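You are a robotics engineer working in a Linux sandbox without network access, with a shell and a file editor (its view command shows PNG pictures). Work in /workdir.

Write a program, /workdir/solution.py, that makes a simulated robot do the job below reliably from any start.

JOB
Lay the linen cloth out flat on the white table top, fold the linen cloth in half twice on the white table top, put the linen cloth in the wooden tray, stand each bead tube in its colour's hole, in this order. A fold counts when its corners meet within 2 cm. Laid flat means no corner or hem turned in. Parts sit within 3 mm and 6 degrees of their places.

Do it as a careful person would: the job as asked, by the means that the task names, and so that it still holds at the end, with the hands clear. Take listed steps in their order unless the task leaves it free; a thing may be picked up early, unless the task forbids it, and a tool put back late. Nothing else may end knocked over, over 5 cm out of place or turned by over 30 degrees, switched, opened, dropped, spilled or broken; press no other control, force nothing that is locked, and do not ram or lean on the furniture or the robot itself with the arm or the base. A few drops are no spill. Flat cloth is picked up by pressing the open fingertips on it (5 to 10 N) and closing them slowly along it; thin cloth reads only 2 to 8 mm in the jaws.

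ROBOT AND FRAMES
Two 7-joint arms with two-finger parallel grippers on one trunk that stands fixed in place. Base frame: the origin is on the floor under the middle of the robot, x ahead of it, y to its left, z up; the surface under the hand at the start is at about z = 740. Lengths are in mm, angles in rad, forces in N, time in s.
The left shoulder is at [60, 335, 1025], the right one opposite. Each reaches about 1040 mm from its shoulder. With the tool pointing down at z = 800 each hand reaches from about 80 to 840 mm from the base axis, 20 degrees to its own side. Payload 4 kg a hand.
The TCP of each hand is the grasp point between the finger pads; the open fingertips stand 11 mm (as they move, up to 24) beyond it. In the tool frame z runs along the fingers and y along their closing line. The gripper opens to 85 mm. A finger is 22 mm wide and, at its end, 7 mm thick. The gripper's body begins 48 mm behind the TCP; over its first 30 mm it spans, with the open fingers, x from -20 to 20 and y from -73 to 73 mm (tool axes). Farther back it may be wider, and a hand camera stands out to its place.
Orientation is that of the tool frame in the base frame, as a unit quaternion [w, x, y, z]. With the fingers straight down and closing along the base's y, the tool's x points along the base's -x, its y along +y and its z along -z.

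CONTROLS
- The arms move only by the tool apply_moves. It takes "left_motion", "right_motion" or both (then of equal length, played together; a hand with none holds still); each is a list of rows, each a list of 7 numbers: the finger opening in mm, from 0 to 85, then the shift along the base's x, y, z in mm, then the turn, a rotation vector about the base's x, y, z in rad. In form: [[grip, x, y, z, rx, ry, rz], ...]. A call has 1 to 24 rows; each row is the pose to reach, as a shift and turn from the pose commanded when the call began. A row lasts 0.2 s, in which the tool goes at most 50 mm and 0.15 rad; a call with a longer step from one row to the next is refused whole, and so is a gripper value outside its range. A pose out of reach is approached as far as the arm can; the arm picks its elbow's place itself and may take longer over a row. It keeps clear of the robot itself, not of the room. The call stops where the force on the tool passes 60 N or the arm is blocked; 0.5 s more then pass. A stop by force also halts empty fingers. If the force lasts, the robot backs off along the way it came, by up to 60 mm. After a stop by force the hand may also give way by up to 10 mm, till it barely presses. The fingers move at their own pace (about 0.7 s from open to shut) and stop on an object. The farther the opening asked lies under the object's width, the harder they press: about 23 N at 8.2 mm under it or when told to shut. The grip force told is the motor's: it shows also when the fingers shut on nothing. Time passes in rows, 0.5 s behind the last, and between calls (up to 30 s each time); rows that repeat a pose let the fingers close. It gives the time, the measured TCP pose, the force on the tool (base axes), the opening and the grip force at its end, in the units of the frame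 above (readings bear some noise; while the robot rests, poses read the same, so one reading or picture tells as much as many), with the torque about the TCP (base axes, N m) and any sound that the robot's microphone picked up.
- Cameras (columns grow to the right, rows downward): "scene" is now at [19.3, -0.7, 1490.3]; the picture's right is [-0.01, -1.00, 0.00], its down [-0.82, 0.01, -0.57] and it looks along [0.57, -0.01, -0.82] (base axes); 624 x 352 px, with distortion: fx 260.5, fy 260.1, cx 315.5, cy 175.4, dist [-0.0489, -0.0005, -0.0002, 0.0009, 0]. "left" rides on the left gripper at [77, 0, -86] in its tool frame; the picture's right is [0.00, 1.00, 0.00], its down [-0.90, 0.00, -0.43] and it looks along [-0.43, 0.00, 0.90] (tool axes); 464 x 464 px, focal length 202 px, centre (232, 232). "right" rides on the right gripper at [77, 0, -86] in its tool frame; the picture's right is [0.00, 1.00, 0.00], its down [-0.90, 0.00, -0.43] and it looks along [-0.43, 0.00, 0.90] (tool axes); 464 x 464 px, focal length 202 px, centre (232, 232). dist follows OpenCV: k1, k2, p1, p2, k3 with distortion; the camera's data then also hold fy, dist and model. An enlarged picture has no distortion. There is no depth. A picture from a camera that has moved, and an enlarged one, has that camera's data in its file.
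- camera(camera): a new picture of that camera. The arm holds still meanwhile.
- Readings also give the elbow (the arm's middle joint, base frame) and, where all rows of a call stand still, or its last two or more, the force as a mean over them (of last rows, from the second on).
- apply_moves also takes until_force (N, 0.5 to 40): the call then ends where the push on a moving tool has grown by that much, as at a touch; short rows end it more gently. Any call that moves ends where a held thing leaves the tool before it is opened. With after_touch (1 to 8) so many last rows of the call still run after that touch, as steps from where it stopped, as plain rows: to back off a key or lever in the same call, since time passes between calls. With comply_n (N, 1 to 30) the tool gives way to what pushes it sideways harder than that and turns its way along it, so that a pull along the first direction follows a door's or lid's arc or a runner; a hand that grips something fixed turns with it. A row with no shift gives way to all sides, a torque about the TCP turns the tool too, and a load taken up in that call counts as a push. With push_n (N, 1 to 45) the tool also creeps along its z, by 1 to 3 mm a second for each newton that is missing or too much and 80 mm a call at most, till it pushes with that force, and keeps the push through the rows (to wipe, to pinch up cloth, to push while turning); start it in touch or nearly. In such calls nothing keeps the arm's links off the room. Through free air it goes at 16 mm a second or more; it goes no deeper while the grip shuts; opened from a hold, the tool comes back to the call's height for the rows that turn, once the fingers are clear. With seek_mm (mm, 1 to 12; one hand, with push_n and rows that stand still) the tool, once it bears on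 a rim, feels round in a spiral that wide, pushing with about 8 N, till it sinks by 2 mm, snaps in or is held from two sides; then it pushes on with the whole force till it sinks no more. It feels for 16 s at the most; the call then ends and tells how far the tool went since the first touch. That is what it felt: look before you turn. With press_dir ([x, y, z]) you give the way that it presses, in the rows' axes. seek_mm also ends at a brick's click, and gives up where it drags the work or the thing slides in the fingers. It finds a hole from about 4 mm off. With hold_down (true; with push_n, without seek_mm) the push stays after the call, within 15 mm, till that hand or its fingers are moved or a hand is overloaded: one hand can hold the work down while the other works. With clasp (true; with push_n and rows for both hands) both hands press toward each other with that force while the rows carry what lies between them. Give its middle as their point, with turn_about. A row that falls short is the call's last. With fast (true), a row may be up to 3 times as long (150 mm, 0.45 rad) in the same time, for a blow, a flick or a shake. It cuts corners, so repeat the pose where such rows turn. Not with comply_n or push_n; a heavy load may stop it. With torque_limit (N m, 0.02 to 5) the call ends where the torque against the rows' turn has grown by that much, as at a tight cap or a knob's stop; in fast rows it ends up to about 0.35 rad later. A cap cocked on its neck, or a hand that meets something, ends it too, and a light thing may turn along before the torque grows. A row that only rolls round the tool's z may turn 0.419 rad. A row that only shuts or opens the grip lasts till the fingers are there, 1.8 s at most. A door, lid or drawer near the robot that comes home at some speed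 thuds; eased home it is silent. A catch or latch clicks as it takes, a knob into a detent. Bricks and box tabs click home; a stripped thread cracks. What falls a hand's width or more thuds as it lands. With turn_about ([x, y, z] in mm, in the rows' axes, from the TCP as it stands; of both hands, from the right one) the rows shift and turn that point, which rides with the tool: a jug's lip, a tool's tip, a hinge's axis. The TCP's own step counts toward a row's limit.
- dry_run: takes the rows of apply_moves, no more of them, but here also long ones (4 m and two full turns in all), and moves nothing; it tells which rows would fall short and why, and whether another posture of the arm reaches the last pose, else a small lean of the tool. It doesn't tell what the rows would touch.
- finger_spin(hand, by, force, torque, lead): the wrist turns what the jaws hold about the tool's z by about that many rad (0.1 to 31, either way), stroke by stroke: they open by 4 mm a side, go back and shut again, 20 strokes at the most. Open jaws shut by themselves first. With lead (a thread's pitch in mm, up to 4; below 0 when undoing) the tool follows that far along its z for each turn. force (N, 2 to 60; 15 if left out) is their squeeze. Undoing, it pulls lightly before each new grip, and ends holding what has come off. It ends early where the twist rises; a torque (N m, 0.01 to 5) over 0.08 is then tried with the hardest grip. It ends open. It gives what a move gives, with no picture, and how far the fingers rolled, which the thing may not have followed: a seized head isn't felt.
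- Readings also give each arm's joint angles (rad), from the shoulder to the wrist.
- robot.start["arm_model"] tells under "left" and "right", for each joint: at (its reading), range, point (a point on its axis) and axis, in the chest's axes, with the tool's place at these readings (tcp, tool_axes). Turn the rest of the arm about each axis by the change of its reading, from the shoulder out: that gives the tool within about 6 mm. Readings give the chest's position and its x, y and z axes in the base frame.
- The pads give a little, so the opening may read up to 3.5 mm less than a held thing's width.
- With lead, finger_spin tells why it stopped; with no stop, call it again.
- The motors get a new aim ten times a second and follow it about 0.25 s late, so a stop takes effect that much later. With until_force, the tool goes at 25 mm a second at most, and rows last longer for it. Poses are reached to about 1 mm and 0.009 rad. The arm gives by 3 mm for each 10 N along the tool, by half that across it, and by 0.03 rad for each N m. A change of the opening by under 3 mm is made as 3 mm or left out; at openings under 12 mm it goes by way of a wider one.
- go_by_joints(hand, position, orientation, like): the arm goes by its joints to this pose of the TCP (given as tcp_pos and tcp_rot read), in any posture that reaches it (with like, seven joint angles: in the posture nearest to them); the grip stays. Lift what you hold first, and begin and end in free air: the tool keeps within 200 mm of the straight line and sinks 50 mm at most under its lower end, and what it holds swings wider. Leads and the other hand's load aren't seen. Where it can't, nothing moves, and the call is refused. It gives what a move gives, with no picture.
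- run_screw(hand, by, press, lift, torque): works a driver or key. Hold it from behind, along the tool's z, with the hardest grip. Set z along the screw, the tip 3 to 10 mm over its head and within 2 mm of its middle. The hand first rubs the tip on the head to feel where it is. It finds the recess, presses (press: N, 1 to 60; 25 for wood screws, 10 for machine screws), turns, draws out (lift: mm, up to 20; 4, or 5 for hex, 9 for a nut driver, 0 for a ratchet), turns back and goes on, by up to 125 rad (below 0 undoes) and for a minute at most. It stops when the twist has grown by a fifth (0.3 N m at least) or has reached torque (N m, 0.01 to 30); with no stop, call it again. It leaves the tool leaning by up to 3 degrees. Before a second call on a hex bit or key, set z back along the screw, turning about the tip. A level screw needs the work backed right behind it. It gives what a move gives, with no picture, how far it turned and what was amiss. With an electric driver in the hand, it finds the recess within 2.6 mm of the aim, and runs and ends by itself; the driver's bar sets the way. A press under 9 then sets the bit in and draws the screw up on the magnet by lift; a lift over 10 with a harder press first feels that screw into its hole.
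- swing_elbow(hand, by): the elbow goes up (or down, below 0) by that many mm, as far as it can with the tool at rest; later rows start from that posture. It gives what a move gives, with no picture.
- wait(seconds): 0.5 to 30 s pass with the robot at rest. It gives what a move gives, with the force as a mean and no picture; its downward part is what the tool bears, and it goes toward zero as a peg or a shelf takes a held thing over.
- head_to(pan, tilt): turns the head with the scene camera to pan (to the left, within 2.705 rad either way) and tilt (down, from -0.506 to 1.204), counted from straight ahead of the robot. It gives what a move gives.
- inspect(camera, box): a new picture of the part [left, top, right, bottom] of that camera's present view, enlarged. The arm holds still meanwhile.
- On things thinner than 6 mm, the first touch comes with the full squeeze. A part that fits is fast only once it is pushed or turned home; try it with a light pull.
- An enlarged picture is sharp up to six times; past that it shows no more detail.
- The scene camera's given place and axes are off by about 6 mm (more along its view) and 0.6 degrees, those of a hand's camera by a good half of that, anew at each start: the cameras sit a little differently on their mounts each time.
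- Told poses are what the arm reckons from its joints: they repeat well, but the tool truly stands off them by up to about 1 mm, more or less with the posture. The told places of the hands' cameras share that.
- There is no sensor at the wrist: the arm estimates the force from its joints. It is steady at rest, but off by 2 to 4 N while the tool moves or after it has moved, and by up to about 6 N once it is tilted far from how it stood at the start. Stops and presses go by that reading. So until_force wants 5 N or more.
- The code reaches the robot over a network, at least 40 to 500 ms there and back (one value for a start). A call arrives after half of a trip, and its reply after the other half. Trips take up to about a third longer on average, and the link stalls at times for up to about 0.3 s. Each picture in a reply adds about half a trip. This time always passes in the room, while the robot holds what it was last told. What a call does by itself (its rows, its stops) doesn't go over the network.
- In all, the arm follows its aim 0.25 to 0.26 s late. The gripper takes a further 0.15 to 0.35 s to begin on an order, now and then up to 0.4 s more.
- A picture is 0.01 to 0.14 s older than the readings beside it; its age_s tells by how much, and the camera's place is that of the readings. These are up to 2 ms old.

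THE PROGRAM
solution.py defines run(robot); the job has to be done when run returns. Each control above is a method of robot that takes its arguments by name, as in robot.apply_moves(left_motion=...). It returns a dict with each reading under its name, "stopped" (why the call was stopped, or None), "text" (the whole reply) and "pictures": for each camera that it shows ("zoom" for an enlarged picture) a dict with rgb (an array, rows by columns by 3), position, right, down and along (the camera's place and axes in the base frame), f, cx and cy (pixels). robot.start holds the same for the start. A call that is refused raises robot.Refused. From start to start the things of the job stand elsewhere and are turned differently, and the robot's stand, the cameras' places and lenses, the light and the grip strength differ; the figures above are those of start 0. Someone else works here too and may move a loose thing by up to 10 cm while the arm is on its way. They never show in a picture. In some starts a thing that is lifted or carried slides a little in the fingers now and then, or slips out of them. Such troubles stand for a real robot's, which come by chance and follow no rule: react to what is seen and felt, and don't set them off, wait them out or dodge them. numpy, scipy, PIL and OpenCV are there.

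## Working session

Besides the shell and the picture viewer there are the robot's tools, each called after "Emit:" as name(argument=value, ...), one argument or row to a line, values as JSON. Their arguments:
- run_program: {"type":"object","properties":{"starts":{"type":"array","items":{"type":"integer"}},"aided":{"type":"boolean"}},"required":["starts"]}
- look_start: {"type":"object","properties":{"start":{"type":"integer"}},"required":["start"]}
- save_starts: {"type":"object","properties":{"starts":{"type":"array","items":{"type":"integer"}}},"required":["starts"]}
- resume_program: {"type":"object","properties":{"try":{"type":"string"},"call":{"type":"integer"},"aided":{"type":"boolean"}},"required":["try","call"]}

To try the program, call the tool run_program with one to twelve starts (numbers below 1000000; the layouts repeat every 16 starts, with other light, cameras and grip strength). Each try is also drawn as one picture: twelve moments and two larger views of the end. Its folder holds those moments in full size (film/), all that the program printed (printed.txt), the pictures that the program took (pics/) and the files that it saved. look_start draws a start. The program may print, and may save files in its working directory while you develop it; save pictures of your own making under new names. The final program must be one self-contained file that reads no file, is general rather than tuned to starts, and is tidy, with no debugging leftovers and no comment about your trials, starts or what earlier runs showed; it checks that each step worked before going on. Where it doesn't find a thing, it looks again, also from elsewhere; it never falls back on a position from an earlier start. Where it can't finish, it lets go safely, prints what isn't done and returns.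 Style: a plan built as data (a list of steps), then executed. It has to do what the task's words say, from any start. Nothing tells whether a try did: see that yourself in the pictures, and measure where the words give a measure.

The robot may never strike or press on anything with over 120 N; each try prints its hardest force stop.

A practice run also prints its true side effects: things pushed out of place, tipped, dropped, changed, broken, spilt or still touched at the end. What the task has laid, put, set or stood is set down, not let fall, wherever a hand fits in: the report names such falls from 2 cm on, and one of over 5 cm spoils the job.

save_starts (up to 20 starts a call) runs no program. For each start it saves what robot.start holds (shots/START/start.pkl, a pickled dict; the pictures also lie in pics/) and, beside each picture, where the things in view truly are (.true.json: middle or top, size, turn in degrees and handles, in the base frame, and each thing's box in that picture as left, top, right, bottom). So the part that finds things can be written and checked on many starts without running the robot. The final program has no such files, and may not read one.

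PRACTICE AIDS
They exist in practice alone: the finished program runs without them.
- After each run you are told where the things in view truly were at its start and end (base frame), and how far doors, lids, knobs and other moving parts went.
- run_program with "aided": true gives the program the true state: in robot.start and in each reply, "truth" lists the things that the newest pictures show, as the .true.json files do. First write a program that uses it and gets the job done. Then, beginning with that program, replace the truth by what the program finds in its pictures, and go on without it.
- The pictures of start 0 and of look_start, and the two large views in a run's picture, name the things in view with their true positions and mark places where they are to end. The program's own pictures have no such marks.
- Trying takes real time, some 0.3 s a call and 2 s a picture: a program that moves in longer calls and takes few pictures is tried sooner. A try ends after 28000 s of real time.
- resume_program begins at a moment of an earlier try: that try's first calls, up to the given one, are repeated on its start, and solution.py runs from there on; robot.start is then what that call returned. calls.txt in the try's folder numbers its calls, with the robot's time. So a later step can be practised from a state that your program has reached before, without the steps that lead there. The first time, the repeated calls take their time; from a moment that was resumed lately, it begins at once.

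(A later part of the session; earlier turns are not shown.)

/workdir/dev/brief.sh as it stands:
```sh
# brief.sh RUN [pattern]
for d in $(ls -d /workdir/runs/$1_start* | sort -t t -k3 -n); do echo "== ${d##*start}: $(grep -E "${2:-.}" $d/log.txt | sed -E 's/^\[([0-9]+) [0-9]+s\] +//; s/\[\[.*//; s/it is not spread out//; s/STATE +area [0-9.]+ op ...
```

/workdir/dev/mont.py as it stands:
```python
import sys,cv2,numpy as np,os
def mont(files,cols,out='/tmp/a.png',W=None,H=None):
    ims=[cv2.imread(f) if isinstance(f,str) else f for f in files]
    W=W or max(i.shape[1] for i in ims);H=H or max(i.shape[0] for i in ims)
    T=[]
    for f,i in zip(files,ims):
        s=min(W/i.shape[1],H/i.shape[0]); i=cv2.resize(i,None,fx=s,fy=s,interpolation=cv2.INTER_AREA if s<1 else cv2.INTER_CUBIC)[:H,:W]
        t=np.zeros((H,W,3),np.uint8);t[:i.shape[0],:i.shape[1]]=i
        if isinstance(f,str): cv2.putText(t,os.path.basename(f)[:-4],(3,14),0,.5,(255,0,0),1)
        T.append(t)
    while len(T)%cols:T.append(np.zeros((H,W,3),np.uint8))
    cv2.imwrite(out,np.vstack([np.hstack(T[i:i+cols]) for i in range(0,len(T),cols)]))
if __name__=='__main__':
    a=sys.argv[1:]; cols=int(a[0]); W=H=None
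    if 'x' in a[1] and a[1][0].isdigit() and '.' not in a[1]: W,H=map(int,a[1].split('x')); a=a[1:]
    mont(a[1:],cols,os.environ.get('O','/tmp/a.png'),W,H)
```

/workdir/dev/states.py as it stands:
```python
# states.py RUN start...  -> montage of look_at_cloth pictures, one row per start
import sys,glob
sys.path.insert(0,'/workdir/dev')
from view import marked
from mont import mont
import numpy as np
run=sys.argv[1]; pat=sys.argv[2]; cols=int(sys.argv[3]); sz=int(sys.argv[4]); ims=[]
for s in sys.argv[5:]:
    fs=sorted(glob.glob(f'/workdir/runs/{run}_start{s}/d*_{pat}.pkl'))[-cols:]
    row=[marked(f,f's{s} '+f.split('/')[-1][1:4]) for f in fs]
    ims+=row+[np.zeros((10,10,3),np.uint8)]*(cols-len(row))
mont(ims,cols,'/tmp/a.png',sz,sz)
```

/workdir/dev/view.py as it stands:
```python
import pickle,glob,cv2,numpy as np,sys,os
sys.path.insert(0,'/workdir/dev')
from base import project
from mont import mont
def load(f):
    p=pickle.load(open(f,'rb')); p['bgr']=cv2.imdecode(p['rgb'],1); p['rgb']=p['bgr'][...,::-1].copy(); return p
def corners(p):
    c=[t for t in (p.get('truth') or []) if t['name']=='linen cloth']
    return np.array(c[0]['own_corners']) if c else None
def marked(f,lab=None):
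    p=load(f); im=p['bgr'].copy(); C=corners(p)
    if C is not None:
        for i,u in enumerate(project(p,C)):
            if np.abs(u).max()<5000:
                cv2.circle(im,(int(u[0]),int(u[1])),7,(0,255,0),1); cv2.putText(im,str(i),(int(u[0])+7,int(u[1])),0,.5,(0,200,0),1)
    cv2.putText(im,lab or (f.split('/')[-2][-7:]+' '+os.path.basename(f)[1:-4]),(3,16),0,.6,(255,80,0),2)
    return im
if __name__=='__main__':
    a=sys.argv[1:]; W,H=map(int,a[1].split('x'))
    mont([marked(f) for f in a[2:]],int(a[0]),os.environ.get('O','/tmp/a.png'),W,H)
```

Emit:
run_program(
  starts=[0,2,3,4,5,6,7,8,9,10,11,12],
  aided=true,
)

```text
start 0: the program ran to its end; ended at 187 s after 71 calls; force stops 1, the hardest at 60 N; side effects: none; picture: runs/040_start0/film.png
truly, at the start (base frame, mm): linen cloth middle [776.0, 144.0, 757.0], its own corners [[784.0, 238.0, 745.0], [760.0, 166.0, 742.0], [674.0, 103.0, 766.0], [895.0, 91.0, 741.0]], 34% lying open; white table top top [704.0, -35.0, 740.0], turned -135.0 degrees; wooden tray top [579.0, -111.0, 745.0], turned 63.0 degrees; wooden tray middle [556.0, -100.0, 754.0], turned 63.0 degrees; bead tube middle [415.0, 43.0, 768.0], turned 97.0 degrees; bead tube middle [368.0, -21.0, 768.0], turned 110.0 degrees; bead tube middle [479.0, -244.0, 768.0], turned -166.0 degrees; bead tube middle [319.0, -70.0, 768.0], turned -160.0 degrees
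truly, at the end (base frame, mm): linen cloth middle [681.0, 170.0, 742.0], its own corners [[680.0, -23.0, 748.0], [870.0, 171.0, 746.0], [680.0, 361.0, 746.0], [495.0, 171.0, 750.0]], 95% lying open; white table top top [704.0, -35.0, 740.0], turned -135.0 degrees; wooden tray top [579.0, -111.0, 745.0], turned 63.0 degrees; wooden tray middle [556.0, -100.0, 754.0], turned 63.0 degrees; bead tube middle [415.0, 43.0, 768.0], turned 97.0 degrees; bead tube middle [368.0, -21.0, 768.0], turned 110.0 degrees; bead tube middle [479.0, -244.0, 768.0], turned -166.0 degrees; bead tube middle [319.0, -70.0, 768.0], turned -160.0 degrees

start 2: the program ran to its end; ended at 215 s after 77 calls; force stops 0; side effects: kit cloth is still touched; picture: runs/040_start2/film.png
truly, at the start (base frame, mm): linen cloth middle [778.0, 224.0, 760.0], its own corners [[786.0, 315.0, 766.0], [762.0, 252.0, 742.0], [696.0, 223.0, 741.0], [881.0, 178.0, 741.0]], 27% lying open; white table top top [704.0, 36.0, 740.0], turned -135.0 degrees; wooden tray top [524.0, 110.0, 745.0], turned -128.0 degrees; wooden tray middle [544.0, 94.0, 754.0], turned -128.0 degrees; bead tube middle [562.0, -163.0, 768.0], turned 13.0 degrees; bead tube middle [432.0, -120.0, 768.0], turned -120.0 degrees; bead tube middle [692.0, -201.0, 768.0], turned -168.0 degrees; bead tube middle [744.0, -130.0, 768.0], turned 69.0 degrees
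truly, at the end (base frame, mm): linen cloth middle [765.0, 261.0, 750.0], its own corners [[585.0, 257.0, 785.0], [729.0, 381.0, 741.0], [921.0, 300.0, 741.0], [748.0, 106.0, 759.0]], 69% lying open; white table top top [704.0, 36.0, 740.0], turned -135.0 degrees; wooden tray top [519.0, 108.0, 745.0], turned -129.0 degrees; wooden tray middle [539.0, 93.0, 754.0], turned -129.0 degrees; bead tube middle [562.0, -163.0, 768.0], turned 13.0 degrees; bead tube middle [432.0, -120.0, 768.0], turned -120.0 degrees; bead tube middle [692.0, -201.0, 768.0], turned -168.0 degrees; bead tube middle [744.0, -130.0, 768.0], turned 69.0 degrees; cone holder middle [906.0, 463.0, 774.0], turned -135.0 degrees; violet cord cone middle [1033.0, 336.0, 813.0], turned -135.0 degrees; tension disc middle [951.0, 418.0, 762.0], turned -135.0 degrees; spooler parts board middle [999.0, 426.0, 757.0], turned -135.0 degrees; guide mast middle [1091.0, 391.0, 835.0], turned -135.0 degrees
truly, parts that move: door turns from 0 (shut) to 100 (open) degrees: 0 at the start, 0 to 0 on the way, 0 at the end

start 3: the program ran to its end; ended at 216 s after 79 calls; force stops 0; side effects: kit cloth is still touched; picture: runs/040_start3/film.png
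truly, at the start (base frame, mm): linen cloth middle [661.0, 131.0, 759.0], its own corners [[594.0, 188.0, 759.0], [635.0, 125.0, 741.0], [608.0, 78.0, 741.0], [745.0, 173.0, 741.0]], 23% lying open; white table top top [723.0, -27.0, 740.0], turned -90.0 degrees; wooden tray top [730.0, -102.0, 745.0], turned 121.0 degrees; wooden tray middle [708.0, -115.0, 754.0], turned 121.0 degrees; bead tube middle [702.0, -290.0, 768.0], turned 14.0 degrees; bead tube middle [521.0, -319.0, 768.0], turned 145.0 degrees; bead tube middle [752.0, -297.0, 768.0], turned 27.0 degrees; bead tube middle [510.0, -212.0, 768.0], turned 26.0 degrees; cone holder middle [563.0, 418.0, 774.0], turned -90.0 degrees; tension disc middle [627.0, 418.0, 762.0], turned -90.0 degrees; tension weight middle [679.0, 418.0, 759.0], turned -90.0 degrees; violet cord cone middle [743.0, 418.0, 813.0], turned -90.0 degrees; spooler parts board middle [655.0, 458.0, 757.0], turned -90.0 degrees; tension disc middle [561.0, 498.0, 762.0], turned -90.0 degrees; guide arm middle [654.0, 498.0, 765.0], turned -90.0 degrees
truly, at the end (base frame, mm): linen cloth middle [590.0, 161.0, 744.0], its own corners [[716.0, 302.0, 754.0], [716.0, 46.0, 755.0], [470.0, 86.0, 741.0], [446.0, 273.0, 741.0]], 81% lying open; white table top top [723.0, -27.0, 740.0], turned -90.0 degrees; wooden tray top [730.0, -102.0, 745.0], turned 121.0 degrees; wooden tray middle [708.0, -115.0, 754.0], turned 121.0 degrees; bead tube middle [702.0, -290.0, 768.0], turned 14.0 degrees; bead tube middle [752.0, -297.0, 768.0], turned 27.0 degrees; bead tube middle [510.0, -212.0, 768.0], turned 26.0 degrees; tension weight middle [679.0, 418.0, 759.0], turned -90.0 degrees; violet cord cone middle [743.0, 418.0, 813.0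], turned -90.0 degrees; tension disc middle [627.0, 418.0, 762.0], turned -90.0 degrees; spooler parts board middle [655.0, 458.0, 757.0], turned -90.0 degrees; cone holder middle [563.0, 418.0, 774.0], turned -90.0 degrees; guide arm middle [654.0, 498.0, 765.0], turned -90.0 degrees; guide mast middle [745.0, 498.0, 835.0], turned -90.0 degrees; tension disc middle [561.0, 498.0, 762.0], turned -90.0 degrees; spooler bed middle [620.0, 713.0, 780.0], turned -90.0 degrees

start 4: the program ran to its end; ended at 219 s after 89 calls; force stops 0; side effects: kit cloth is still touched; picture: runs/040_start4/film.png
truly, at the start (base frame, mm): linen cloth middle [567.0, 162.0, 760.0], its own corners [[488.0, 203.0, 762.0], [552.0, 154.0, 741.0], [514.0, 107.0, 741.0], [656.0, 209.0, 741.0]], 23% lying open; white table top top [672.0, 23.0, 740.0], turned -90.0 degrees; wooden tray top [670.0, -54.0, 745.0], turned 165.0 degrees; wooden tray middle [663.0, -78.0, 754.0], turned 165.0 degrees; bead tube middle [460.0, -34.0, 768.0], turned -60.0 degrees; bead tube middle [493.0, -203.0, 768.0], turned -27.0 degrees; bead tube middle [737.0, -282.0, 768.0], turned -27.0 degrees; bead tube middle [562.0, -262.0, 768.0], turned 70.0 degrees; cone holder middle [513.0, 468.0, 774.0], turned -90.0 degrees; tension disc middle [577.0, 468.0, 762.0], turned -90.0 degrees; tension weight middle [629.0, 468.0, 759.0], turned -90.0 degrees; violet cord cone middle [693.0, 468.0, 813.0], turned -90.0 degrees; spooler parts board middle [605.0, 508.0, 757.0], turned -90.0 degrees; tension disc middle [511.0, 548.0, 762.0], turned -90.0 degrees; guide arm middle [604.0, 548.0, 765.0], turned -90.0 degrees; guide mast middle [695.0, 548.0, 835.0], turned -90.0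 degrees
truly, at the end (base frame, mm): linen cloth middle [765.0, 196.0, 931.0], its own corners [[727.0, 322.0, 1024.0], [765.0, 314.0, 809.0], [732.0, 79.0, 813.0], [720.0, 104.0, 1020.0]], 17% lying open; white table top top [672.0, 23.0, 740.0], turned -90.0 degrees; wooden tray top [670.0, -54.0, 745.0], turned 165.0 degrees; wooden tray middle [663.0, -78.0, 754.0], turned 165.0 degrees; bead tube middle [460.0, -34.0, 768.0], turned -60.0 degrees; bead tube middle [493.0, -203.0, 768.0], turned -27.0 degrees; bead tube middle [737.0, -282.0, 768.0], turned -27.0 degrees; bead tube middle [562.0, -262.0, 768.0], turned 70.0 degrees; violet cord cone middle [693.0, 468.0, 813.0], turned -90.0 degrees; guide mast middle [695.0, 548.0, 835.0], turned -90.0 degrees; tension weight middle [629.0, 468.0, 759.0], turned -90.0 degrees; tension disc middle [577.0, 468.0, 762.0], turned -90.0 degrees; spooler parts board middle [605.0, 508.0, 757.0], turned -90.0 degrees; guide arm middle [604.0, 548.0, 765.0], turned -90.0 degrees; cone holder middle [513.0, 468.0, 774.0], turned -90.0 degrees; tension disc middle [511.0, 548.0, 762.0], turned -90.0 degrees

start 5: the program ran to its end; ended at 219 s after 81 calls; force stops 0; side effects: none; picture: runs/040_start5/film.png
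truly, at the start (base frame, mm): linen cloth middle [796.0, 151.0, 758.0], its own corners [[816.0, 271.0, 760.0], [774.0, 167.0, 742.0], [711.0, 125.0, 741.0], [886.0, 130.0, 741.0]], 26% lying open; white table top top [704.0, -35.0, 740.0], turned -135.0 degrees; wooden tray top [706.0, -141.0, 745.0], turned 50.0 degrees; wooden tray middle [687.0, -125.0, 754.0], turned 50.0 degrees; bead tube middle [440.0, 8.0, 768.0], turned 75.0 degrees; bead tube middle [355.0, -72.0, 768.0], turned 60.0 degrees; bead tube middle [391.0, 32.0, 768.0], turned 27.0 degrees; bead tube middle [482.0, -46.0, 768.0], turned -118.0 degrees
truly, at the end (base frame, mm): linen cloth middle [772.0, 153.0, 752.0], its own corners [[903.0, 24.0, 741.0], [725.0, 145.0, 743.0], [717.0, 273.0, 741.0], [755.0, 220.0, 741.0]], 31% lying open; white table top top [704.0, -35.0, 740.0], turned -135.0 degrees; wooden tray top [706.0, -141.0, 745.0], turned 50.0 degrees; wooden tray middle [687.0, -125.0, 754.0], turned 50.0 degrees; bead tube middle [440.0, 8.0, 768.0], turned 75.0 degrees; bead tube middle [355.0, -72.0, 768.0], turned 60.0 degrees; bead tube middle [391.0, 32.0, 768.0], turned 27.0 degrees; bead tube middle [482.0, -46.0, 768.0], turned -118.0 degrees

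start 6: the program ran to its end; ended at 215 s after 86 calls; force stops 0; side effects: none; picture: runs/040_start6/film.png
truly, at the start (base frame, mm): linen cloth middle [598.0, 176.0, 760.0], its own corners [[524.0, 236.0, 767.0], [574.0, 170.0, 743.0], [555.0, 97.0, 741.0], [676.0, 229.0, 741.0]], 23% lying open; white table top top [722.0, 23.0, 740.0], turned -90.0 degrees; wooden tray top [685.0, -103.0, 745.0], turned -87.0 degrees; wooden tray middle [710.0, -102.0, 754.0], turned -87.0 degrees; bead tube middle [778.0, -258.0, 768.0], turned -147.0 degrees; bead tube middle [500.0, -199.0, 768.0], turned 26.0 degrees; bead tube middle [712.0, -270.0, 768.0], turned -119.0 degrees; bead tube middle [520.0, -245.0, 768.0], turned 97.0 degrees; cone holder middle [563.0, 468.0, 774.0], turned -90.0 degrees; tension disc middle [627.0, 468.0, 762.0], turned -90.0 degrees
truly, at the end (base frame, mm): linen cloth middle [596.0, 175.0, 742.0], its own corners [[453.0, 51.0, 748.0], [723.0, 37.0, 741.0], [739.0, 256.0, 751.0], [466.0, 267.0, 742.0]], 88% lying open; white table top top [722.0, 23.0, 740.0], turned -90.0 degrees; wooden tray top [685.0, -103.0, 745.0], turned -87.0 degrees; wooden tray middle [710.0, -102.0, 754.0], turned -87.0 degrees; bead tube middle [778.0, -258.0, 768.0], turned -147.0 degrees; bead tube middle [500.0, -199.0, 768.0], turned 26.0 degrees; bead tube middle [712.0, -270.0, 768.0], turned -119.0 degrees; bead tube middle [520.0, -245.0, 768.0], turned 97.0 degrees; cone holder middle [563.0, 468.0, 774.0], turned -90.0 degrees; tension disc middle [627.0, 468.0, 762.0], turned -90.0 degrees; tension weight middle [679.0, 468.0, 759.0], turned -90.0 degrees; violet cord cone middle [743.0, 468.0, 813.0],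 turned -90.0 degrees; tension disc middle [561.0, 548.0, 762.0], turned -90.0 degrees; spooler parts board middle [655.0, 508.0, 757.0], turned -90.0 degrees

start 7: the program ran to its end; ended at 216 s after 70 calls; force stops 0; side effects: kit cloth is still touched; picture: runs/040_start7/film.png
truly, at the start (base frame, mm): linen cloth middle [562.0, 198.0, 757.0], its own corners [[555.0, 320.0, 741.0], [534.0, 204.0, 743.0], [505.0, 167.0, 741.0], [665.0, 238.0, 741.0]], 31% lying open; white table top top [672.0, 23.0, 740.0], turned -90.0 degrees; wooden tray top [522.0, -59.0, 745.0], turned -122.0 degrees; wooden tray middle [543.0, -72.0, 754.0], turned -122.0 degrees; bead tube middle [769.0, -193.0, 768.0], turned 133.0 degrees; bead tube middle [413.0, -243.0, 768.0], turned -49.0 degrees; bead tube middle [583.0, -264.0, 768.0], turned 102.0 degrees; bead tube middle [692.0, -252.0, 768.0], turned 149.0 degrees; cone holder middle [513.0, 468.0, 774.0], turned -90.0 degrees; tension disc middle [577.0, 468.0, 762.0], turned -90.0 degrees; violet cord cone middle [693.0, 468.0, 813.0], turned -90.0 degrees; tension weight middle [629.0, 468.0, 759.0], turned -90.0 degrees
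truly, at the end (base frame, mm): linen cloth middle [585.0, 211.0, 748.0], its own corners [[404.0, 262.0, 748.0], [585.0, 191.0, 741.0], [779.0, 234.0, 743.0], [568.0, 271.0, 741.0]], 38% lying open; white table top top [672.0, 23.0, 740.0], turned -90.0 degrees; wooden tray top [522.0, -59.0, 745.0], turned -122.0 degrees; wooden tray middle [543.0, -72.0, 754.0], turned -122.0 degrees; bead tube middle [769.0, -193.0, 768.0], turned 133.0 degrees; bead tube middle [413.0, -243.0, 768.0], turned -49.0 degrees; bead tube middle [583.0, -264.0, 768.0], turned 102.0 degrees; bead tube middle [692.0, -252.0, 768.0], turned 149.0 degrees; cone holder middle [513.0, 468.0, 774.0], turned -90.0 degrees; tension disc middle [577.0, 468.0, 762.0], turned -90.0 degrees; tension weight middle [629.0, 468.0, 759.0], turned -90.0 degrees; spooler parts board middle [605.0, 508.0, 757.0], turned -90.0 degrees; violet cord cone middle [693.0, 468.0, 813.0], turned -90.0 degrees; tension disc middle [511.0, 548.0, 762.0], turned -90.0 degrees; guide arm middle [604.0, 548.0, 765.0], turned -90.0 degrees; guide mast middle [695.0, 548.0, 835.0], turned -90.0 degrees

start 8: the program ran to its end; ended at 215 s after 76 calls; force stops 0; side effects: none; picture: runs/040_start8/film.png
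truly, at the start (base frame, mm): linen cloth middle [585.0, 263.0, 759.0], its own corners [[524.0, 332.0, 750.0], [550.0, 265.0, 742.0], [529.0, 218.0, 743.0], [678.0, 305.0, 741.0]], 27% lying open; white table top top [722.0, 73.0, 740.0], turned -90.0 degrees; wooden tray top [590.0, -43.0, 745.0], turned -23.0 degrees; wooden tray middle [600.0, -20.0, 754.0], turned -23.0 degrees; bead tube middle [572.0, -241.0, 768.0], turned 160.0 degrees; bead tube middle [497.0, -204.0, 768.0], turned -141.0 degrees; bead tube middle [716.0, -207.0, 768.0], turned -158.0 degrees; bead tube middle [428.0, -192.0, 768.0], turned 74.0 degrees; cone holder middle [563.0, 518.0, 774.0], turned -90.0 degrees; tension disc middle [627.0, 518.0, 762.0], turned -90.0 degrees
truly, at the end (base frame, mm): linen cloth middle [587.0, 263.0, 742.0], its own corners [[713.0, 120.0, 750.0], [721.0, 383.0, 752.0], [463.0, 404.0, 741.0], [448.0, 141.0, 741.0]], 96% lying open; white table top top [722.0, 73.0, 740.0], turned -90.0 degrees; wooden tray top [590.0, -43.0, 745.0], turned -23.0 degrees; wooden tray middle [600.0, -20.0, 754.0], turned -23.0 degrees; bead tube middle [572.0, -241.0, 768.0], turned 160.0 degrees; bead tube middle [497.0, -204.0, 768.0], turned -141.0 degrees; bead tube middle [716.0, -207.0, 768.0], turned -158.0 degrees; bead tube middle [428.0, -192.0, 768.0], turned 74.0 degrees; violet cord cone middle [743.0, 518.0, 813.0], turned -90.0 degrees; tension weight middle [679.0, 518.0, 759.0], turned -90.0 degrees; tension disc middle [627.0, 518.0, 762.0], turned -90.0 degrees; spooler parts board middle [655.0, 558.0, 757.0], turned -90.0 degrees; cone holder middle [563.0, 518.0, 774.0], turned -90.0 degrees; guide mast middle [745.0, 598.0, 835.0], turned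 -90.0 degrees; guide arm middle [654.0, 598.0, 765.0], turned -90.0 degrees; tension disc middle [561.0, 598.0, 762.0], turned -90.0 degrees

start 9: the program ran to its end; ended at 217 s after 68 calls; force stops 0; side effects: none; picture: runs/040_start9/film.png
truly, at the start (base frame, mm): linen cloth middle [646.0, 210.0, 759.0], its own corners [[570.0, 267.0, 770.0], [619.0, 205.0, 743.0], [597.0, 145.0, 741.0], [725.0, 242.0, 741.0]], 24% lying open; white table top top [772.0, 23.0, 740.0], turned -90.0 degrees; wooden tray top [619.0, -59.0, 745.0], turned -88.0 degrees; wooden tray middle [644.0, -59.0, 754.0], turned -88.0 degrees; bead tube middle [613.0, -240.0, 768.0], turned -176.0 degrees; bead tube middle [538.0, -281.0, 768.0], turned 158.0 degrees; bead tube middle [722.0, -238.0, 768.0], turned 44.0 degrees; bead tube middle [526.0, -231.0, 768.0], turned -52.0 degrees; cone holder middle [613.0, 468.0, 774.0], turned -90.0 degrees; tension disc middle [677.0, 468.0, 762.0], turned -90.0 degrees
truly, at the end (base frame, mm): linen cloth middle [646.0, 199.0, 742.0], its own corners [[770.0, 53.0, 742.0], [795.0, 318.0, 744.0], [525.0, 346.0, 741.0], [499.0, 80.0, 749.0]], 96% lying open; white table top top [772.0, 23.0, 740.0], turned -90.0 degrees; wooden tray top [619.0, -59.0, 745.0], turned -88.0 degrees; wooden tray middle [644.0, -59.0, 754.0], turned -88.0 degrees; bead tube middle [613.0, -240.0, 768.0], turned -176.0 degrees; bead tube middle [538.0, -281.0, 768.0], turned 158.0 degrees; bead tube middle [722.0, -238.0, 768.0], turned 44.0 degrees; bead tube middle [526.0, -231.0, 768.0], turned -52.0 degrees; cone holder middle [613.0, 468.0, 774.0], turned -90.0 degrees; tension disc middle [677.0, 468.0, 762.0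], turned -90.0 degrees; tension weight middle [729.0, 468.0, 759.0], turned -90.0 degrees; violet cord cone middle [793.0, 468.0, 813.0], turned -90.0 degrees; tension disc middle [611.0, 548.0, 762.0], turned -90.0 degrees; spooler parts board middle [705.0, 508.0, 757.0], turned -90.0 degrees

start 10: the program ran to its end; ended at 217 s after 83 calls; force stops 0; side effects: kit cloth is still touched; picture: runs/040_start10/film.png
truly, at the start (base frame, mm): linen cloth middle [605.0, 203.0, 757.0], its own corners [[540.0, 278.0, 748.0], [564.0, 204.0, 742.0], [576.0, 159.0, 750.0], [706.0, 233.0, 741.0]], 29% lying open; white table top top [672.0, 23.0, 740.0], turned -90.0 degrees; wooden tray top [716.0, -61.0, 745.0], turned 75.0 degrees; wooden tray middle [692.0, -55.0, 754.0], turned 75.0 degrees; bead tube middle [459.0, -109.0, 768.0], turned -103.0 degrees; bead tube middle [460.0, -243.0, 768.0], turned 63.0 degrees; bead tube middle [595.0, -246.0, 768.0], turned -107.0 degrees; bead tube middle [418.0, -44.0, 768.0], turned 67.0 degrees; cone holder middle [513.0, 468.0, 774.0], turned -90.0 degrees; tension disc middle [577.0, 468.0, 762.0], turned -90.0 degrees; violet cord cone middle [693.0, 468.0, 813.0], turned -90.0 degrees; tension weight middle [629.0, 468.0, 759.0], turned -90.0 degrees; spooler parts board middle [605.0, 508.0, 757.0], turned -90.0 degrees
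truly, at the end (base frame, mm): linen cloth middle [539.0, 211.0, 741.0], its own corners [[679.0, 75.0, 741.0], [672.0, 350.0, 743.0], [399.0, 342.0, 748.0], [429.0, 86.0, 742.0]], 99% lying open; white table top top [672.0, 23.0, 740.0], turned -90.0 degrees; wooden tray top [716.0, -61.0, 745.0], turned 75.0 degrees; wooden tray middle [692.0, -55.0, 754.0], turned 75.0 degrees; bead tube middle [459.0, -109.0, 768.0], turned -103.0 degrees; bead tube middle [460.0, -243.0, 768.0], turned 63.0 degrees; bead tube middle [595.0, -246.0, 768.0], turned -107.0 degrees; bead tube middle [418.0, -44.0, 768.0], turned 67.0 degrees; cone holder middle [513.0, 468.0, 774.0], turned -90.0 degrees; tension disc middle [577.0, 468.0, 762.0], turned -90.0 degrees; tension weight middle [629.0, 468.0, 759.0], turned -90.0 degrees

start 11: the program ran to its end; ended at 217 s after 76 calls; force stops 0; side effects: none; picture: runs/040_start11/film.png
truly, at the start (base frame, mm): linen cloth middle [579.0, 160.0, 759.0], its own corners [[495.0, 197.0, 754.0], [546.0, 131.0, 740.0], [540.0, 94.0, 741.0], [649.0, 191.0, 742.0]], 24% lying open; white table top top [673.0, -27.0, 740.0], turned -90.0 degrees; wooden tray top [741.0, -134.0, 745.0], turned 104.0 degrees; wooden tray middle [716.0, -140.0, 754.0], turned 104.0 degrees; bead tube middle [426.0, -204.0, 768.0], turned 117.0 degrees; bead tube middle [444.0, -262.0, 768.0], turned -89.0 degrees; bead tube middle [662.0, -316.0, 768.0], turned 33.0 degrees; bead tube middle [529.0, -280.0, 768.0], turned 64.0 degrees
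truly, at the end (base frame, mm): linen cloth middle [510.0, 145.0, 748.0], its own corners [[400.0, 5.0, 749.0], [381.0, 265.0, 741.0], [602.0, 268.0, 746.0], [627.0, 50.0, 742.0]], 71% lying open; white table top top [673.0, -27.0, 740.0], turned -90.0 degrees; wooden tray top [741.0, -134.0, 745.0], turned 104.0 degrees; wooden tray middle [716.0, -140.0, 754.0], turned 104.0 degrees; bead tube middle [426.0, -204.0, 768.0], turned 117.0 degrees; bead tube middle [444.0, -262.0, 768.0], turned -89.0 degrees; bead tube middle [662.0, -316.0, 768.0], turned 33.0 degrees; bead tube middle [529.0, -280.0, 768.0], turned 64.0 degrees; tension disc middle [511.0, 498.0, 762.0], turned -90.0 degrees; cone holder middle [513.0, 418.0, 774.0], turned -90.0 degrees; tension disc middle [577.0, 418.0, 762.0], turned -90.0 degrees; guide arm middle [604.0, 498.0, 765.0], turned -90.0 degrees; spooler parts board middle [605.0, 458.0, 757.0], turned -90.0 degrees; tension weight middle [629.0, 418.0, 759.0], turned -90.0 degrees; guide mast middle [695.0, 498.0, 835.0], turned -90.0 degrees; violet cord cone middle [693.0, 418.0, 813.0], turned -90.0 degrees

start 12: the program ran to its end; ended at 217 s after 79 calls; force stops 0; side effects: none; picture: runs/040_start12/film.png
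truly, at the start (base frame, mm): linen cloth middle [606.0, 96.0, 757.0], its own corners [[546.0, 201.0, 741.0], [580.0, 91.0, 741.0], [572.0, 19.0, 741.0], [670.0, 156.0, 741.0]], 28% lying open; white table top top [673.0, -77.0, 740.0], turned -90.0 degrees; wooden tray top [502.0, -189.0, 745.0], turned -87.0 degrees; wooden tray middle [527.0, -188.0, 754.0], turned -87.0 degrees; bead tube middle [482.0, -351.0, 768.0], turned -8.0 degrees; bead tube middle [419.0, -380.0, 768.0], turned 35.0 degrees; bead tube middle [584.0, -345.0, 768.0], turned -92.0 degrees; bead tube middle [655.0, -383.0, 768.0], turned -34.0 degrees; cone holder middle [513.0, 368.0, 774.0], turned -90.0 degrees; tension disc middle [577.0, 368.0, 762.0], turned -90.0 degrees; violet cord cone middle [693.0, 368.0, 813.0], turned -90.0 degrees; tension weight middle [629.0, 368.0, 759.0], turned -90.0 degrees
truly, at the end (base frame, mm): linen cloth middle [516.0, 97.0, 746.0], its own corners [[605.0, 236.0, 741.0], [391.0, 216.0, 741.0], [387.0, -38.0, 747.0], [596.0, -21.0, 741.0]], 75% lying open; white table top top [673.0, -77.0, 740.0], turned -90.0 degrees; wooden tray top [502.0, -189.0, 745.0], turned -87.0 degrees; wooden tray middle [527.0, -188.0, 754.0], turned -87.0 degrees; bead tube middle [482.0, -351.0, 768.0], turned -8.0 degrees; bead tube middle [419.0, -380.0, 768.0], turned 35.0 degrees; bead tube middle [584.0, -345.0, 768.0], turned -92.0 degrees; bead tube middle [655.0, -383.0, 768.0], turned -34.0 degrees; tension disc middle [511.0, 448.0, 762.0], turned -90.0 degrees; cone holder middle [513.0, 368.0, 774.0], turned -90.0 degrees; tension disc middle [577.0, 368.0, 762.0], turned -90.0 degrees; guide arm middle [604.0, 448.0, 765.0], turned -90.0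 degrees; spooler parts board middle [605.0, 408.0, 757.0], turned -90.0 degrees; spooler bed middle [570.0, 663.0, 780.0], turned -90.0 degrees; tension weight middle [629.0, 368.0, 759.0], turned -90.0 degrees; guide mast middle [695.0, 448.0, 835.0], turned -90.0 degrees
```

```bash
cd /workdir; sh dev/brief.sh 040 'STATE|ACT|TROUBLE|STOPPED|DONE|stroke|span|Error' 60; python3 dev/states.py 040 look_at_cloth 6 260 0 2 3 4 5 6
```

```text
== 0: -> 0.34  |away l c0@6 a76 l0.17 lean0.3 r c3@3 a89 l0.99 lean0.8 L181|STOPPED stopped in row 2 (right hand): the force on the tool|TROUBLE a move was stopped: stopped in row 2 (right hand): t|-> 0.48  |toward l c2@4 a88 l1.00 r c3@33 a82 l0.34 lean0.6 L219|span 188 [2.0, 2.3]|-> 0.84  |stroke left [315.1 225.1] 47|stroke left [296.6  29.7] 23|-> 0.92  |stroke left [117.2  35.1] 25|-> 0.92  |stroke left [101.9 261.2] 17|stroke left [319.5  44.2] 16|stroke left [319.3 262.6] 12|-> 0.95 FLAT |DONE|
== 2: -> 0.27  |kite l c3@72 a94 l0.83 lean0.4 L0|-> 0.35  |toward l c1@5 a100 l0.50 lean0.3 r c0@69 a81 l0.88 lean0.5 L|span 170 [2.3, 2.0]|-> 0.68  |toward l c0@55 a84 l0.97 r c3@6 a94 l0.68 lean0.4 L249|span 211 [2.9, 2.0]|-> 0.67  |away l c2@31 a91 l0.94 lean0.1 r c3@2 a78 l0.34 lean0.4 L261|span 214 [2.3, 2.3]|-> 0.74  |toward l c0@3 a96 l0.77 r c3@3 a37 l0.00 lean0.6 L237|
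== 3: -> 0.23  |kite l c2@3 a77 l0.45 L0|-> 0.33  |away l c1@48 a117 l0.04 r c2@5 a60 l0.01 lean0.7 L243|span 201 [2.4, 2.4]|-> 0.35  |toward l c0@9 a130 l0.00 r c2@41 a131 l0.00 lean0.2 L312|span 215 [2.4, 2.4]|-> 0.44  |away l c1@2 a92 l0.94 r c2@4 a76 l0.45 L244|span 213 [1.9, 1.9]|-> 0.89  |away l c0@1 a98 l0.67 r c1@7 a83 l0.41 lean0.6 L266|span 214 [1.1, 1.9]|
== 4: -> 0.23  |kite l c2@0 a83 l0.53 L0|-> 0.39  |away l c1@4 a73 l0.25 r c2@4 a68 l0.15 lean0.6 L258|span 214 [1.7, 1.7]|-> 0.84  |stroke left [ 56.7 282.3] 30|stroke left [269.8 271.1] 30|stroke left [244.7  59.8] 22|stroke left [20.  88.5] 33|-> 0.89  |stroke left [ 46.2 271.1] 30|stroke left [44.  70.7] 19|stroke left [266.1 292. ] 17|stroke left [273.7  75.8] 12|-> 0.9  |stroke left [246.2 290.8] 34|stroke left [252.9  71.6] 26|stroke left [ 26.5 271.5] 22|-> 0.9  |toward l c0@1 a90 l0.98 r c3@2 a90 l0.97 L273|
== 5: -> 0.26  |kite l c2@4 a89 l0.57 L0|-> 0.42  |away l c0@81 a94 l0.74 lean0.1 r c2@10 a96 l0.24 lean0.7 L27|span 214 [2.4, 2.0]|-> 0.57  |toward l c3@4 a93 l0.89 r c2@21 a88 l0.58 lean0.2 L240|span 191 [2.0, 2.4]|-> 0.87  |stroke left [245.4  40.2] 29|stroke left [263.9 248.9] 23|stroke left [52.4 26.7] 21|-> 0.89  |away l c3@7 a91 l0.96 r c0@8 a89 l0.99 lean0.9 L269|STOPPED stopped in row 16 (left hand): the held thing left t|TROUBLE what was held has left the fingers|
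== 6: -> 0.23  |toward l c3@39 a88 l0.64 r c0@9 a52 l0.01 lean0.5 L177|span 168 [2.3, 3.9]|-> 0.44  |away l c2@19 a98 l0.35 r c1@2 a94 l0.88 L237|span 195 [2.1, 1.6]|-> 0.85  |stroke left [283.4 284.6] 28|stroke left [85.9 67.9] 22|stroke left [286.5  67.8] 20|stroke left [ 90.9 301.7] 21|-> 0.86  |stroke left [294.8 289.4] 24|stroke left [90.  73.7] 23|stroke left [289.2  65.1] 20|stroke left [ 95.7 304.6] 19|-> 0.88  |stroke left [299.5 291.9] 23|stroke left [93.2 75.5] 23|stroke left [292.8  66.8] 20|stroke left [100.1 306.9] 19|
== 7: -> 0.31  |away l c0@2 a88 l1.00 r c2@64 a98 l0.67 L215|span 213 [1.9, 1.9]|-> 0.4  |toward l c0@6 a28 l0.00 r c1@2 a90 l0.44 L264|span 213 [2.4, 2.9]|-> 0.43  |away l c0@7 a17 l0.00 r c2@18 a85 l0.98 lean0.1 L286|span 214 [1.9, 1.9]|-> 0.41  |kite l c2@4 a67 l0.24 L0|-> 0.38  |shake left [145.8 142.7]|
== 8: -> 0.27  |away l c3@65 a99 l0.60 r c2@4 a87 l0.51 lean0.3 L168|TROUBLE the left hand fell short of its aim|-> 0.27  |away l c3@2 a92 l0.67 r c2@4 a89 l0.57 lean0.3 L169|STOPPED stopped in row 24 (right hand): the arm was blocked |TROUBLE a move was stopped: stopped in row 24 (right hand): |-> 0.61  |away l c2@30 a129 l0.00 r c1@1 a85 l0.98 L250|STOPPED stopped in row 2 (left hand): the held thing left th|TROUBLE what was held has left the fingers|-> 0.6  |away l c2@33 a113 l0.10 r c1@4 a69 l0.30 L255|span 213 [3.2, 2.0]|-> 0.73  |away l c1@4 a72 l0.44 r c0@4 a88 l1.00 lean0.1 L268|span 214 [2.0, 2.0]|
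== 9: -> 0.24  |away l c3@37 a71 l0.15 r c2@4 a80 l0.71 lean0.2 L172|STOPPED stopped in row 24 (right hand): the arm was blocked |TROUBLE a move was stopped: stopped in row 24 (right hand): |-> 0.32  |toward l c3@36 a80 l0.26 lean0.2 r c0@2 a81 l0.85 lean0.4 L2|span 213 [2.4, 2.4]|-> 0.6  |away l c1@2 a90 l0.98 r c0@5 a45 l0.00 L255|span 213 [0.8, 1.9]|-> 0.96  |stroke left [ 67.5 302.3] 15|stroke left [287.  282.5] 13|stroke left [267.7  56.5] 10|
== 10: -> 0.29  |kite l c2@47 a91 l0.95 L0|-> 0.47  |away l c2@34 a63 l0.04 lean0.1 r c0@82 a66 l0.06 L275|span 214 [2.4, 2.0]|-> 0.54  |toward l c2@39 a72 l0.19 r c3@17 a127 l0.00 L251|span 215 [2.4, 1.6]|-> 0.84  |stroke left [ 51.3 241.3] 42|stroke left [274.4 230.2] 40|stroke left [37.4 56.5] 20|-> 0.95  |stroke left [255.3  69.2] 26|stroke left [253.3 281.9] 18|stroke left [ 29.2 276.3] 10|-> 0.98  |stroke left [ 49.9 281.4] 18|stroke left [273.   63.3] 17|
== 11: -> 0.24  |kite l c2@3 a85 l0.83 L0|-> 0.36  |away l c3@91 a142 l0.00 r c0@4 a87 l1.00 L245|span 215 [1.9, 1.9]|-> 0.68  |toward l c1@6 a116 l0.03 r c0@11 a41 l0.00 L260|STOPPED stopped in row 2 (left hand): the held thing left th|TROUBLE what was held has left the fingers|-> 0.68  |toward l c1@5 a76 l0.43 r c0@4 a36 l0.00 L261|STOPPED stopped in row 5 (right hand): the held thing left t|TROUBLE what was held has left the fingers|-> 0.68  |toward l c1@5 a81 l0.52 r c0@6 a36 l0.00 L259|span 215 [1.9, 2.9]|
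== 12: -> 0.28  |toward l c0@3 a88 l1.00 r c2@0 a92 l0.54 L182|span 214 [1.9, 1.9]|-> 0.39  |away l c0@4 a42 l0.00 r c3@2 a91 l0.68 L246|span 215 [2.5, 1.6]|-> 0.83  |toward l c1@1 a93 l0.89 r c2@2 a91 l0.96 L273|STOPPED stopped in row 2 (left hand): the held thing left th|TROUBLE what was held has left the fingers|-> 0.83  |toward l c0@4 a53 l0.01 r c1@1 a86 l0.99 L266|STOPPED stopped in row 2 (right hand): the held thing left t|TROUBLE what was held has left the fingers|-> 0.84  |toward l c1@1 a82 l0.90 r c2@0 a72 l0.28 L271|span 215 [1.9, 1.9]|
```

View /tmp/a.png

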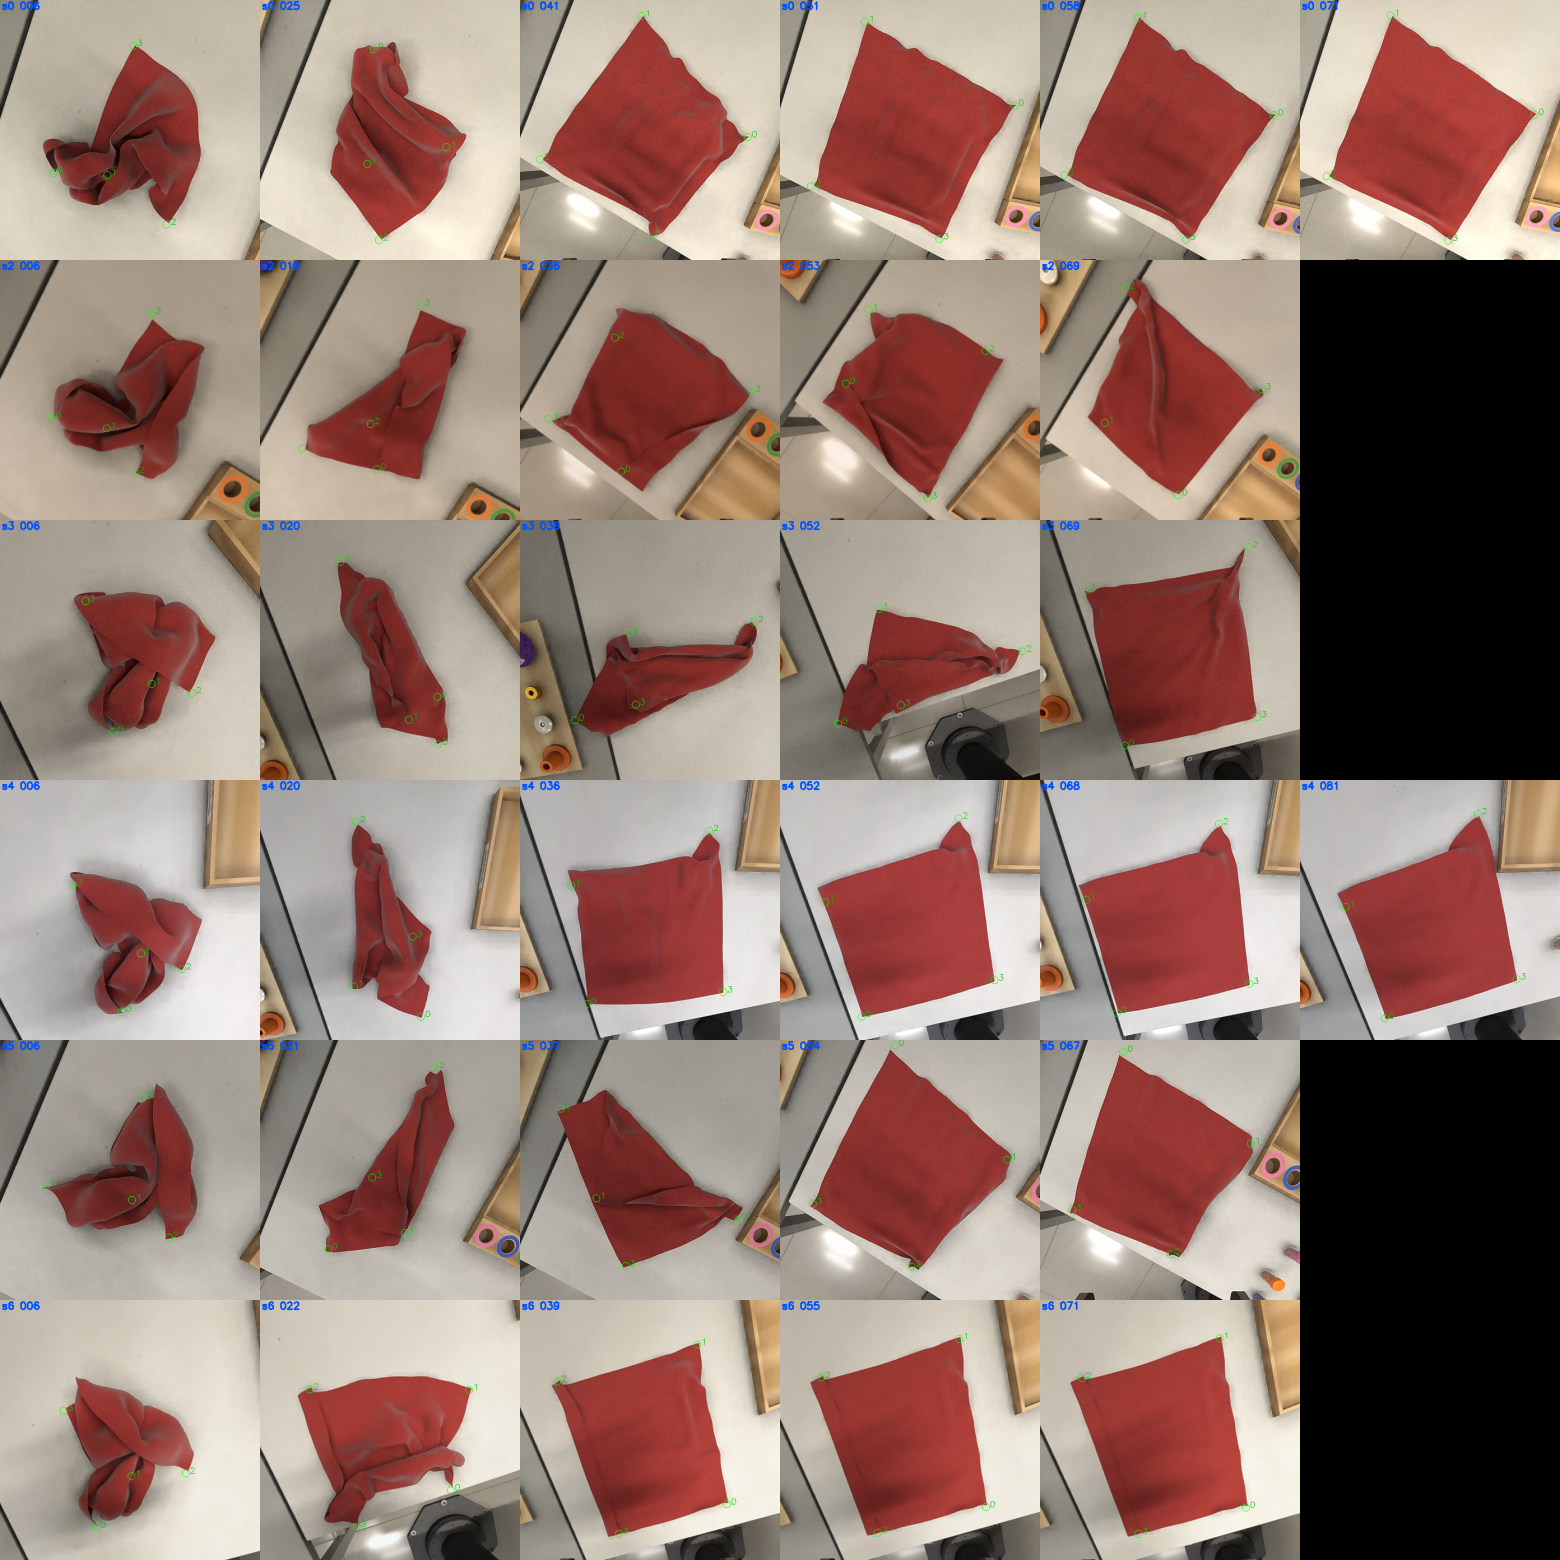

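```bash
cd /workdir; python3 dev/states.py 040 look_at_cloth 6 260 7 8 9 10 11 12; for s in 0 8 9 11 12 5; do echo == $s; grep -E "STOPPED|pinched|SHORT|dry" runs/040_start$s/log.txt | cut -c1-260; done; ls -la --time-style=full-iso runs/040_start{0,8}/{log.txt,d003*,d006*} 
```

```text
== 0
[7 18s] dry right hand would fall short: row 4 (row 4: the arm would meet the other arm; short by 25.0 mm and 0.105 rad; another posture of the arm reaches the last pose)
[15 40s] pinched [('left', 4.4), ('right', 2.0)]
[17 47s] STOPPED stopped in row 2 (right hand): the force on the tool passed its limit at 60 N (the readings are from after the stop); the commanded pose is now the measured one
[32 87s] pinched [('left', 2.0), ('right', 2.3)]
== 8
[9 29s] SHORT ['right hand out of reach, approached as far as the arm can: row 2 (row 2: the arm would meet the other arm; short by 11.0 mm and 0.017 rad)']
[23 66s] pinched [('left', 2.0), ('right', 2.4)]
[24 72s] STOPPED stopped in row 24 (right hand): the arm was blocked (hand on the other arm); the commanded pose is now the measured one
[39 116s] STOPPED stopped in row 2 (left hand): the held thing left the tool; the commanded pose is now the measured one
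[42 122s] SHORT ['right hand out of reach, approached as far as the arm can: row 1 (row 1: the arm would meet the other arm; short by 20.0 mm and 0.017 rad)']
[54 153s] pinched [('left', 3.6), ('right', 2.0)]
[71 199s] pinched [('left', 2.4), ('right', 2.0)]
== 9
[14 51s] pinched [('left', 3.6), ('right', 2.4)]
[15 57s] STOPPED stopped in row 24 (right hand): the arm was blocked (hand on the other arm); the commanded pose is now the measured one
[30 104s] pinched [('left', 6.5), ('right', 2.4)]
[46 154s] pinched [('left', 1.2), ('right', 1.9)]
== 11
[11 37s] pinched [('left', 1.9)]
[27 84s] pinched [('left', 1.9), ('right', 1.9)]
[43 130s] STOPPED stopped in row 2 (left hand): the held thing left the tool; the commanded pose is now the measured one
[56 160s] STOPPED stopped in row 5 (right hand): the held thing left the tool; the commanded pose is now the measured one
[70 198s] pinched [('left', 1.9), ('right', 2.9)]
== 12
[13 37s] pinched [('left', 1.9), ('right', 1.9)]
[29 85s] pinched [('left', 2.5), ('right', 1.6)]
[45 129s] STOPPED stopped in row 2 (left hand): the held thing left the tool; the commanded pose is now the measured one
[59 163s] STOPPED stopped in row 2 (right hand): the held thing left the tool; the commanded pose is now the measured one
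[73 199s] pinched [('left', 1.9), ('right', 1.9)]
== 5
[11 30s] pinched [('left', 7.6)]
[28 81s] pinched [('left', 2.8), ('right', 2.0)]
[38 107s] dry left hand would fall short: row 3 (row 3: the arm would meet the other arm; short by 20.0 mm and 0.122 rad; another posture of the arm reaches the last pose)
[45 125s] pinched [('left', 2.0), ('right', 2.4)]
[74 197s] pinched [('left', 1.2), ('right', 2.8)]
[75 200s] STOPPED stopped in row 16 (left hand): the held thing left the tool; the commanded pose is now the measured one
-rw-r--r-- 1 agent agent 370222 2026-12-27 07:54:32.950161418 +0000 runs/040_start0/d003_quick.pkl
-rw-r--r-- 1 agent agent 305327 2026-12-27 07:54:42.850596680 +0000 runs/040_start0/d006_look_at_cloth.pkl
-rw-r--r-- 1 agent agent   1721 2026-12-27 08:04:12.759218214 +0000 runs/040_start0/log.txt
-rw-r--r-- 1 agent agent 345810 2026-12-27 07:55:34.868091955 +0000 runs/040_start8/d003_quick.pkl
-rw-r--r-- 1 agent agent 243588 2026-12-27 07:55:45.306342531 +0000 runs/040_start8/d006_look_at_cloth.pkl
-rw-r--r-- 1 agent agent   1920 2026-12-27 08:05:31.971221555 +0000 runs/040_start8/log.txt
```

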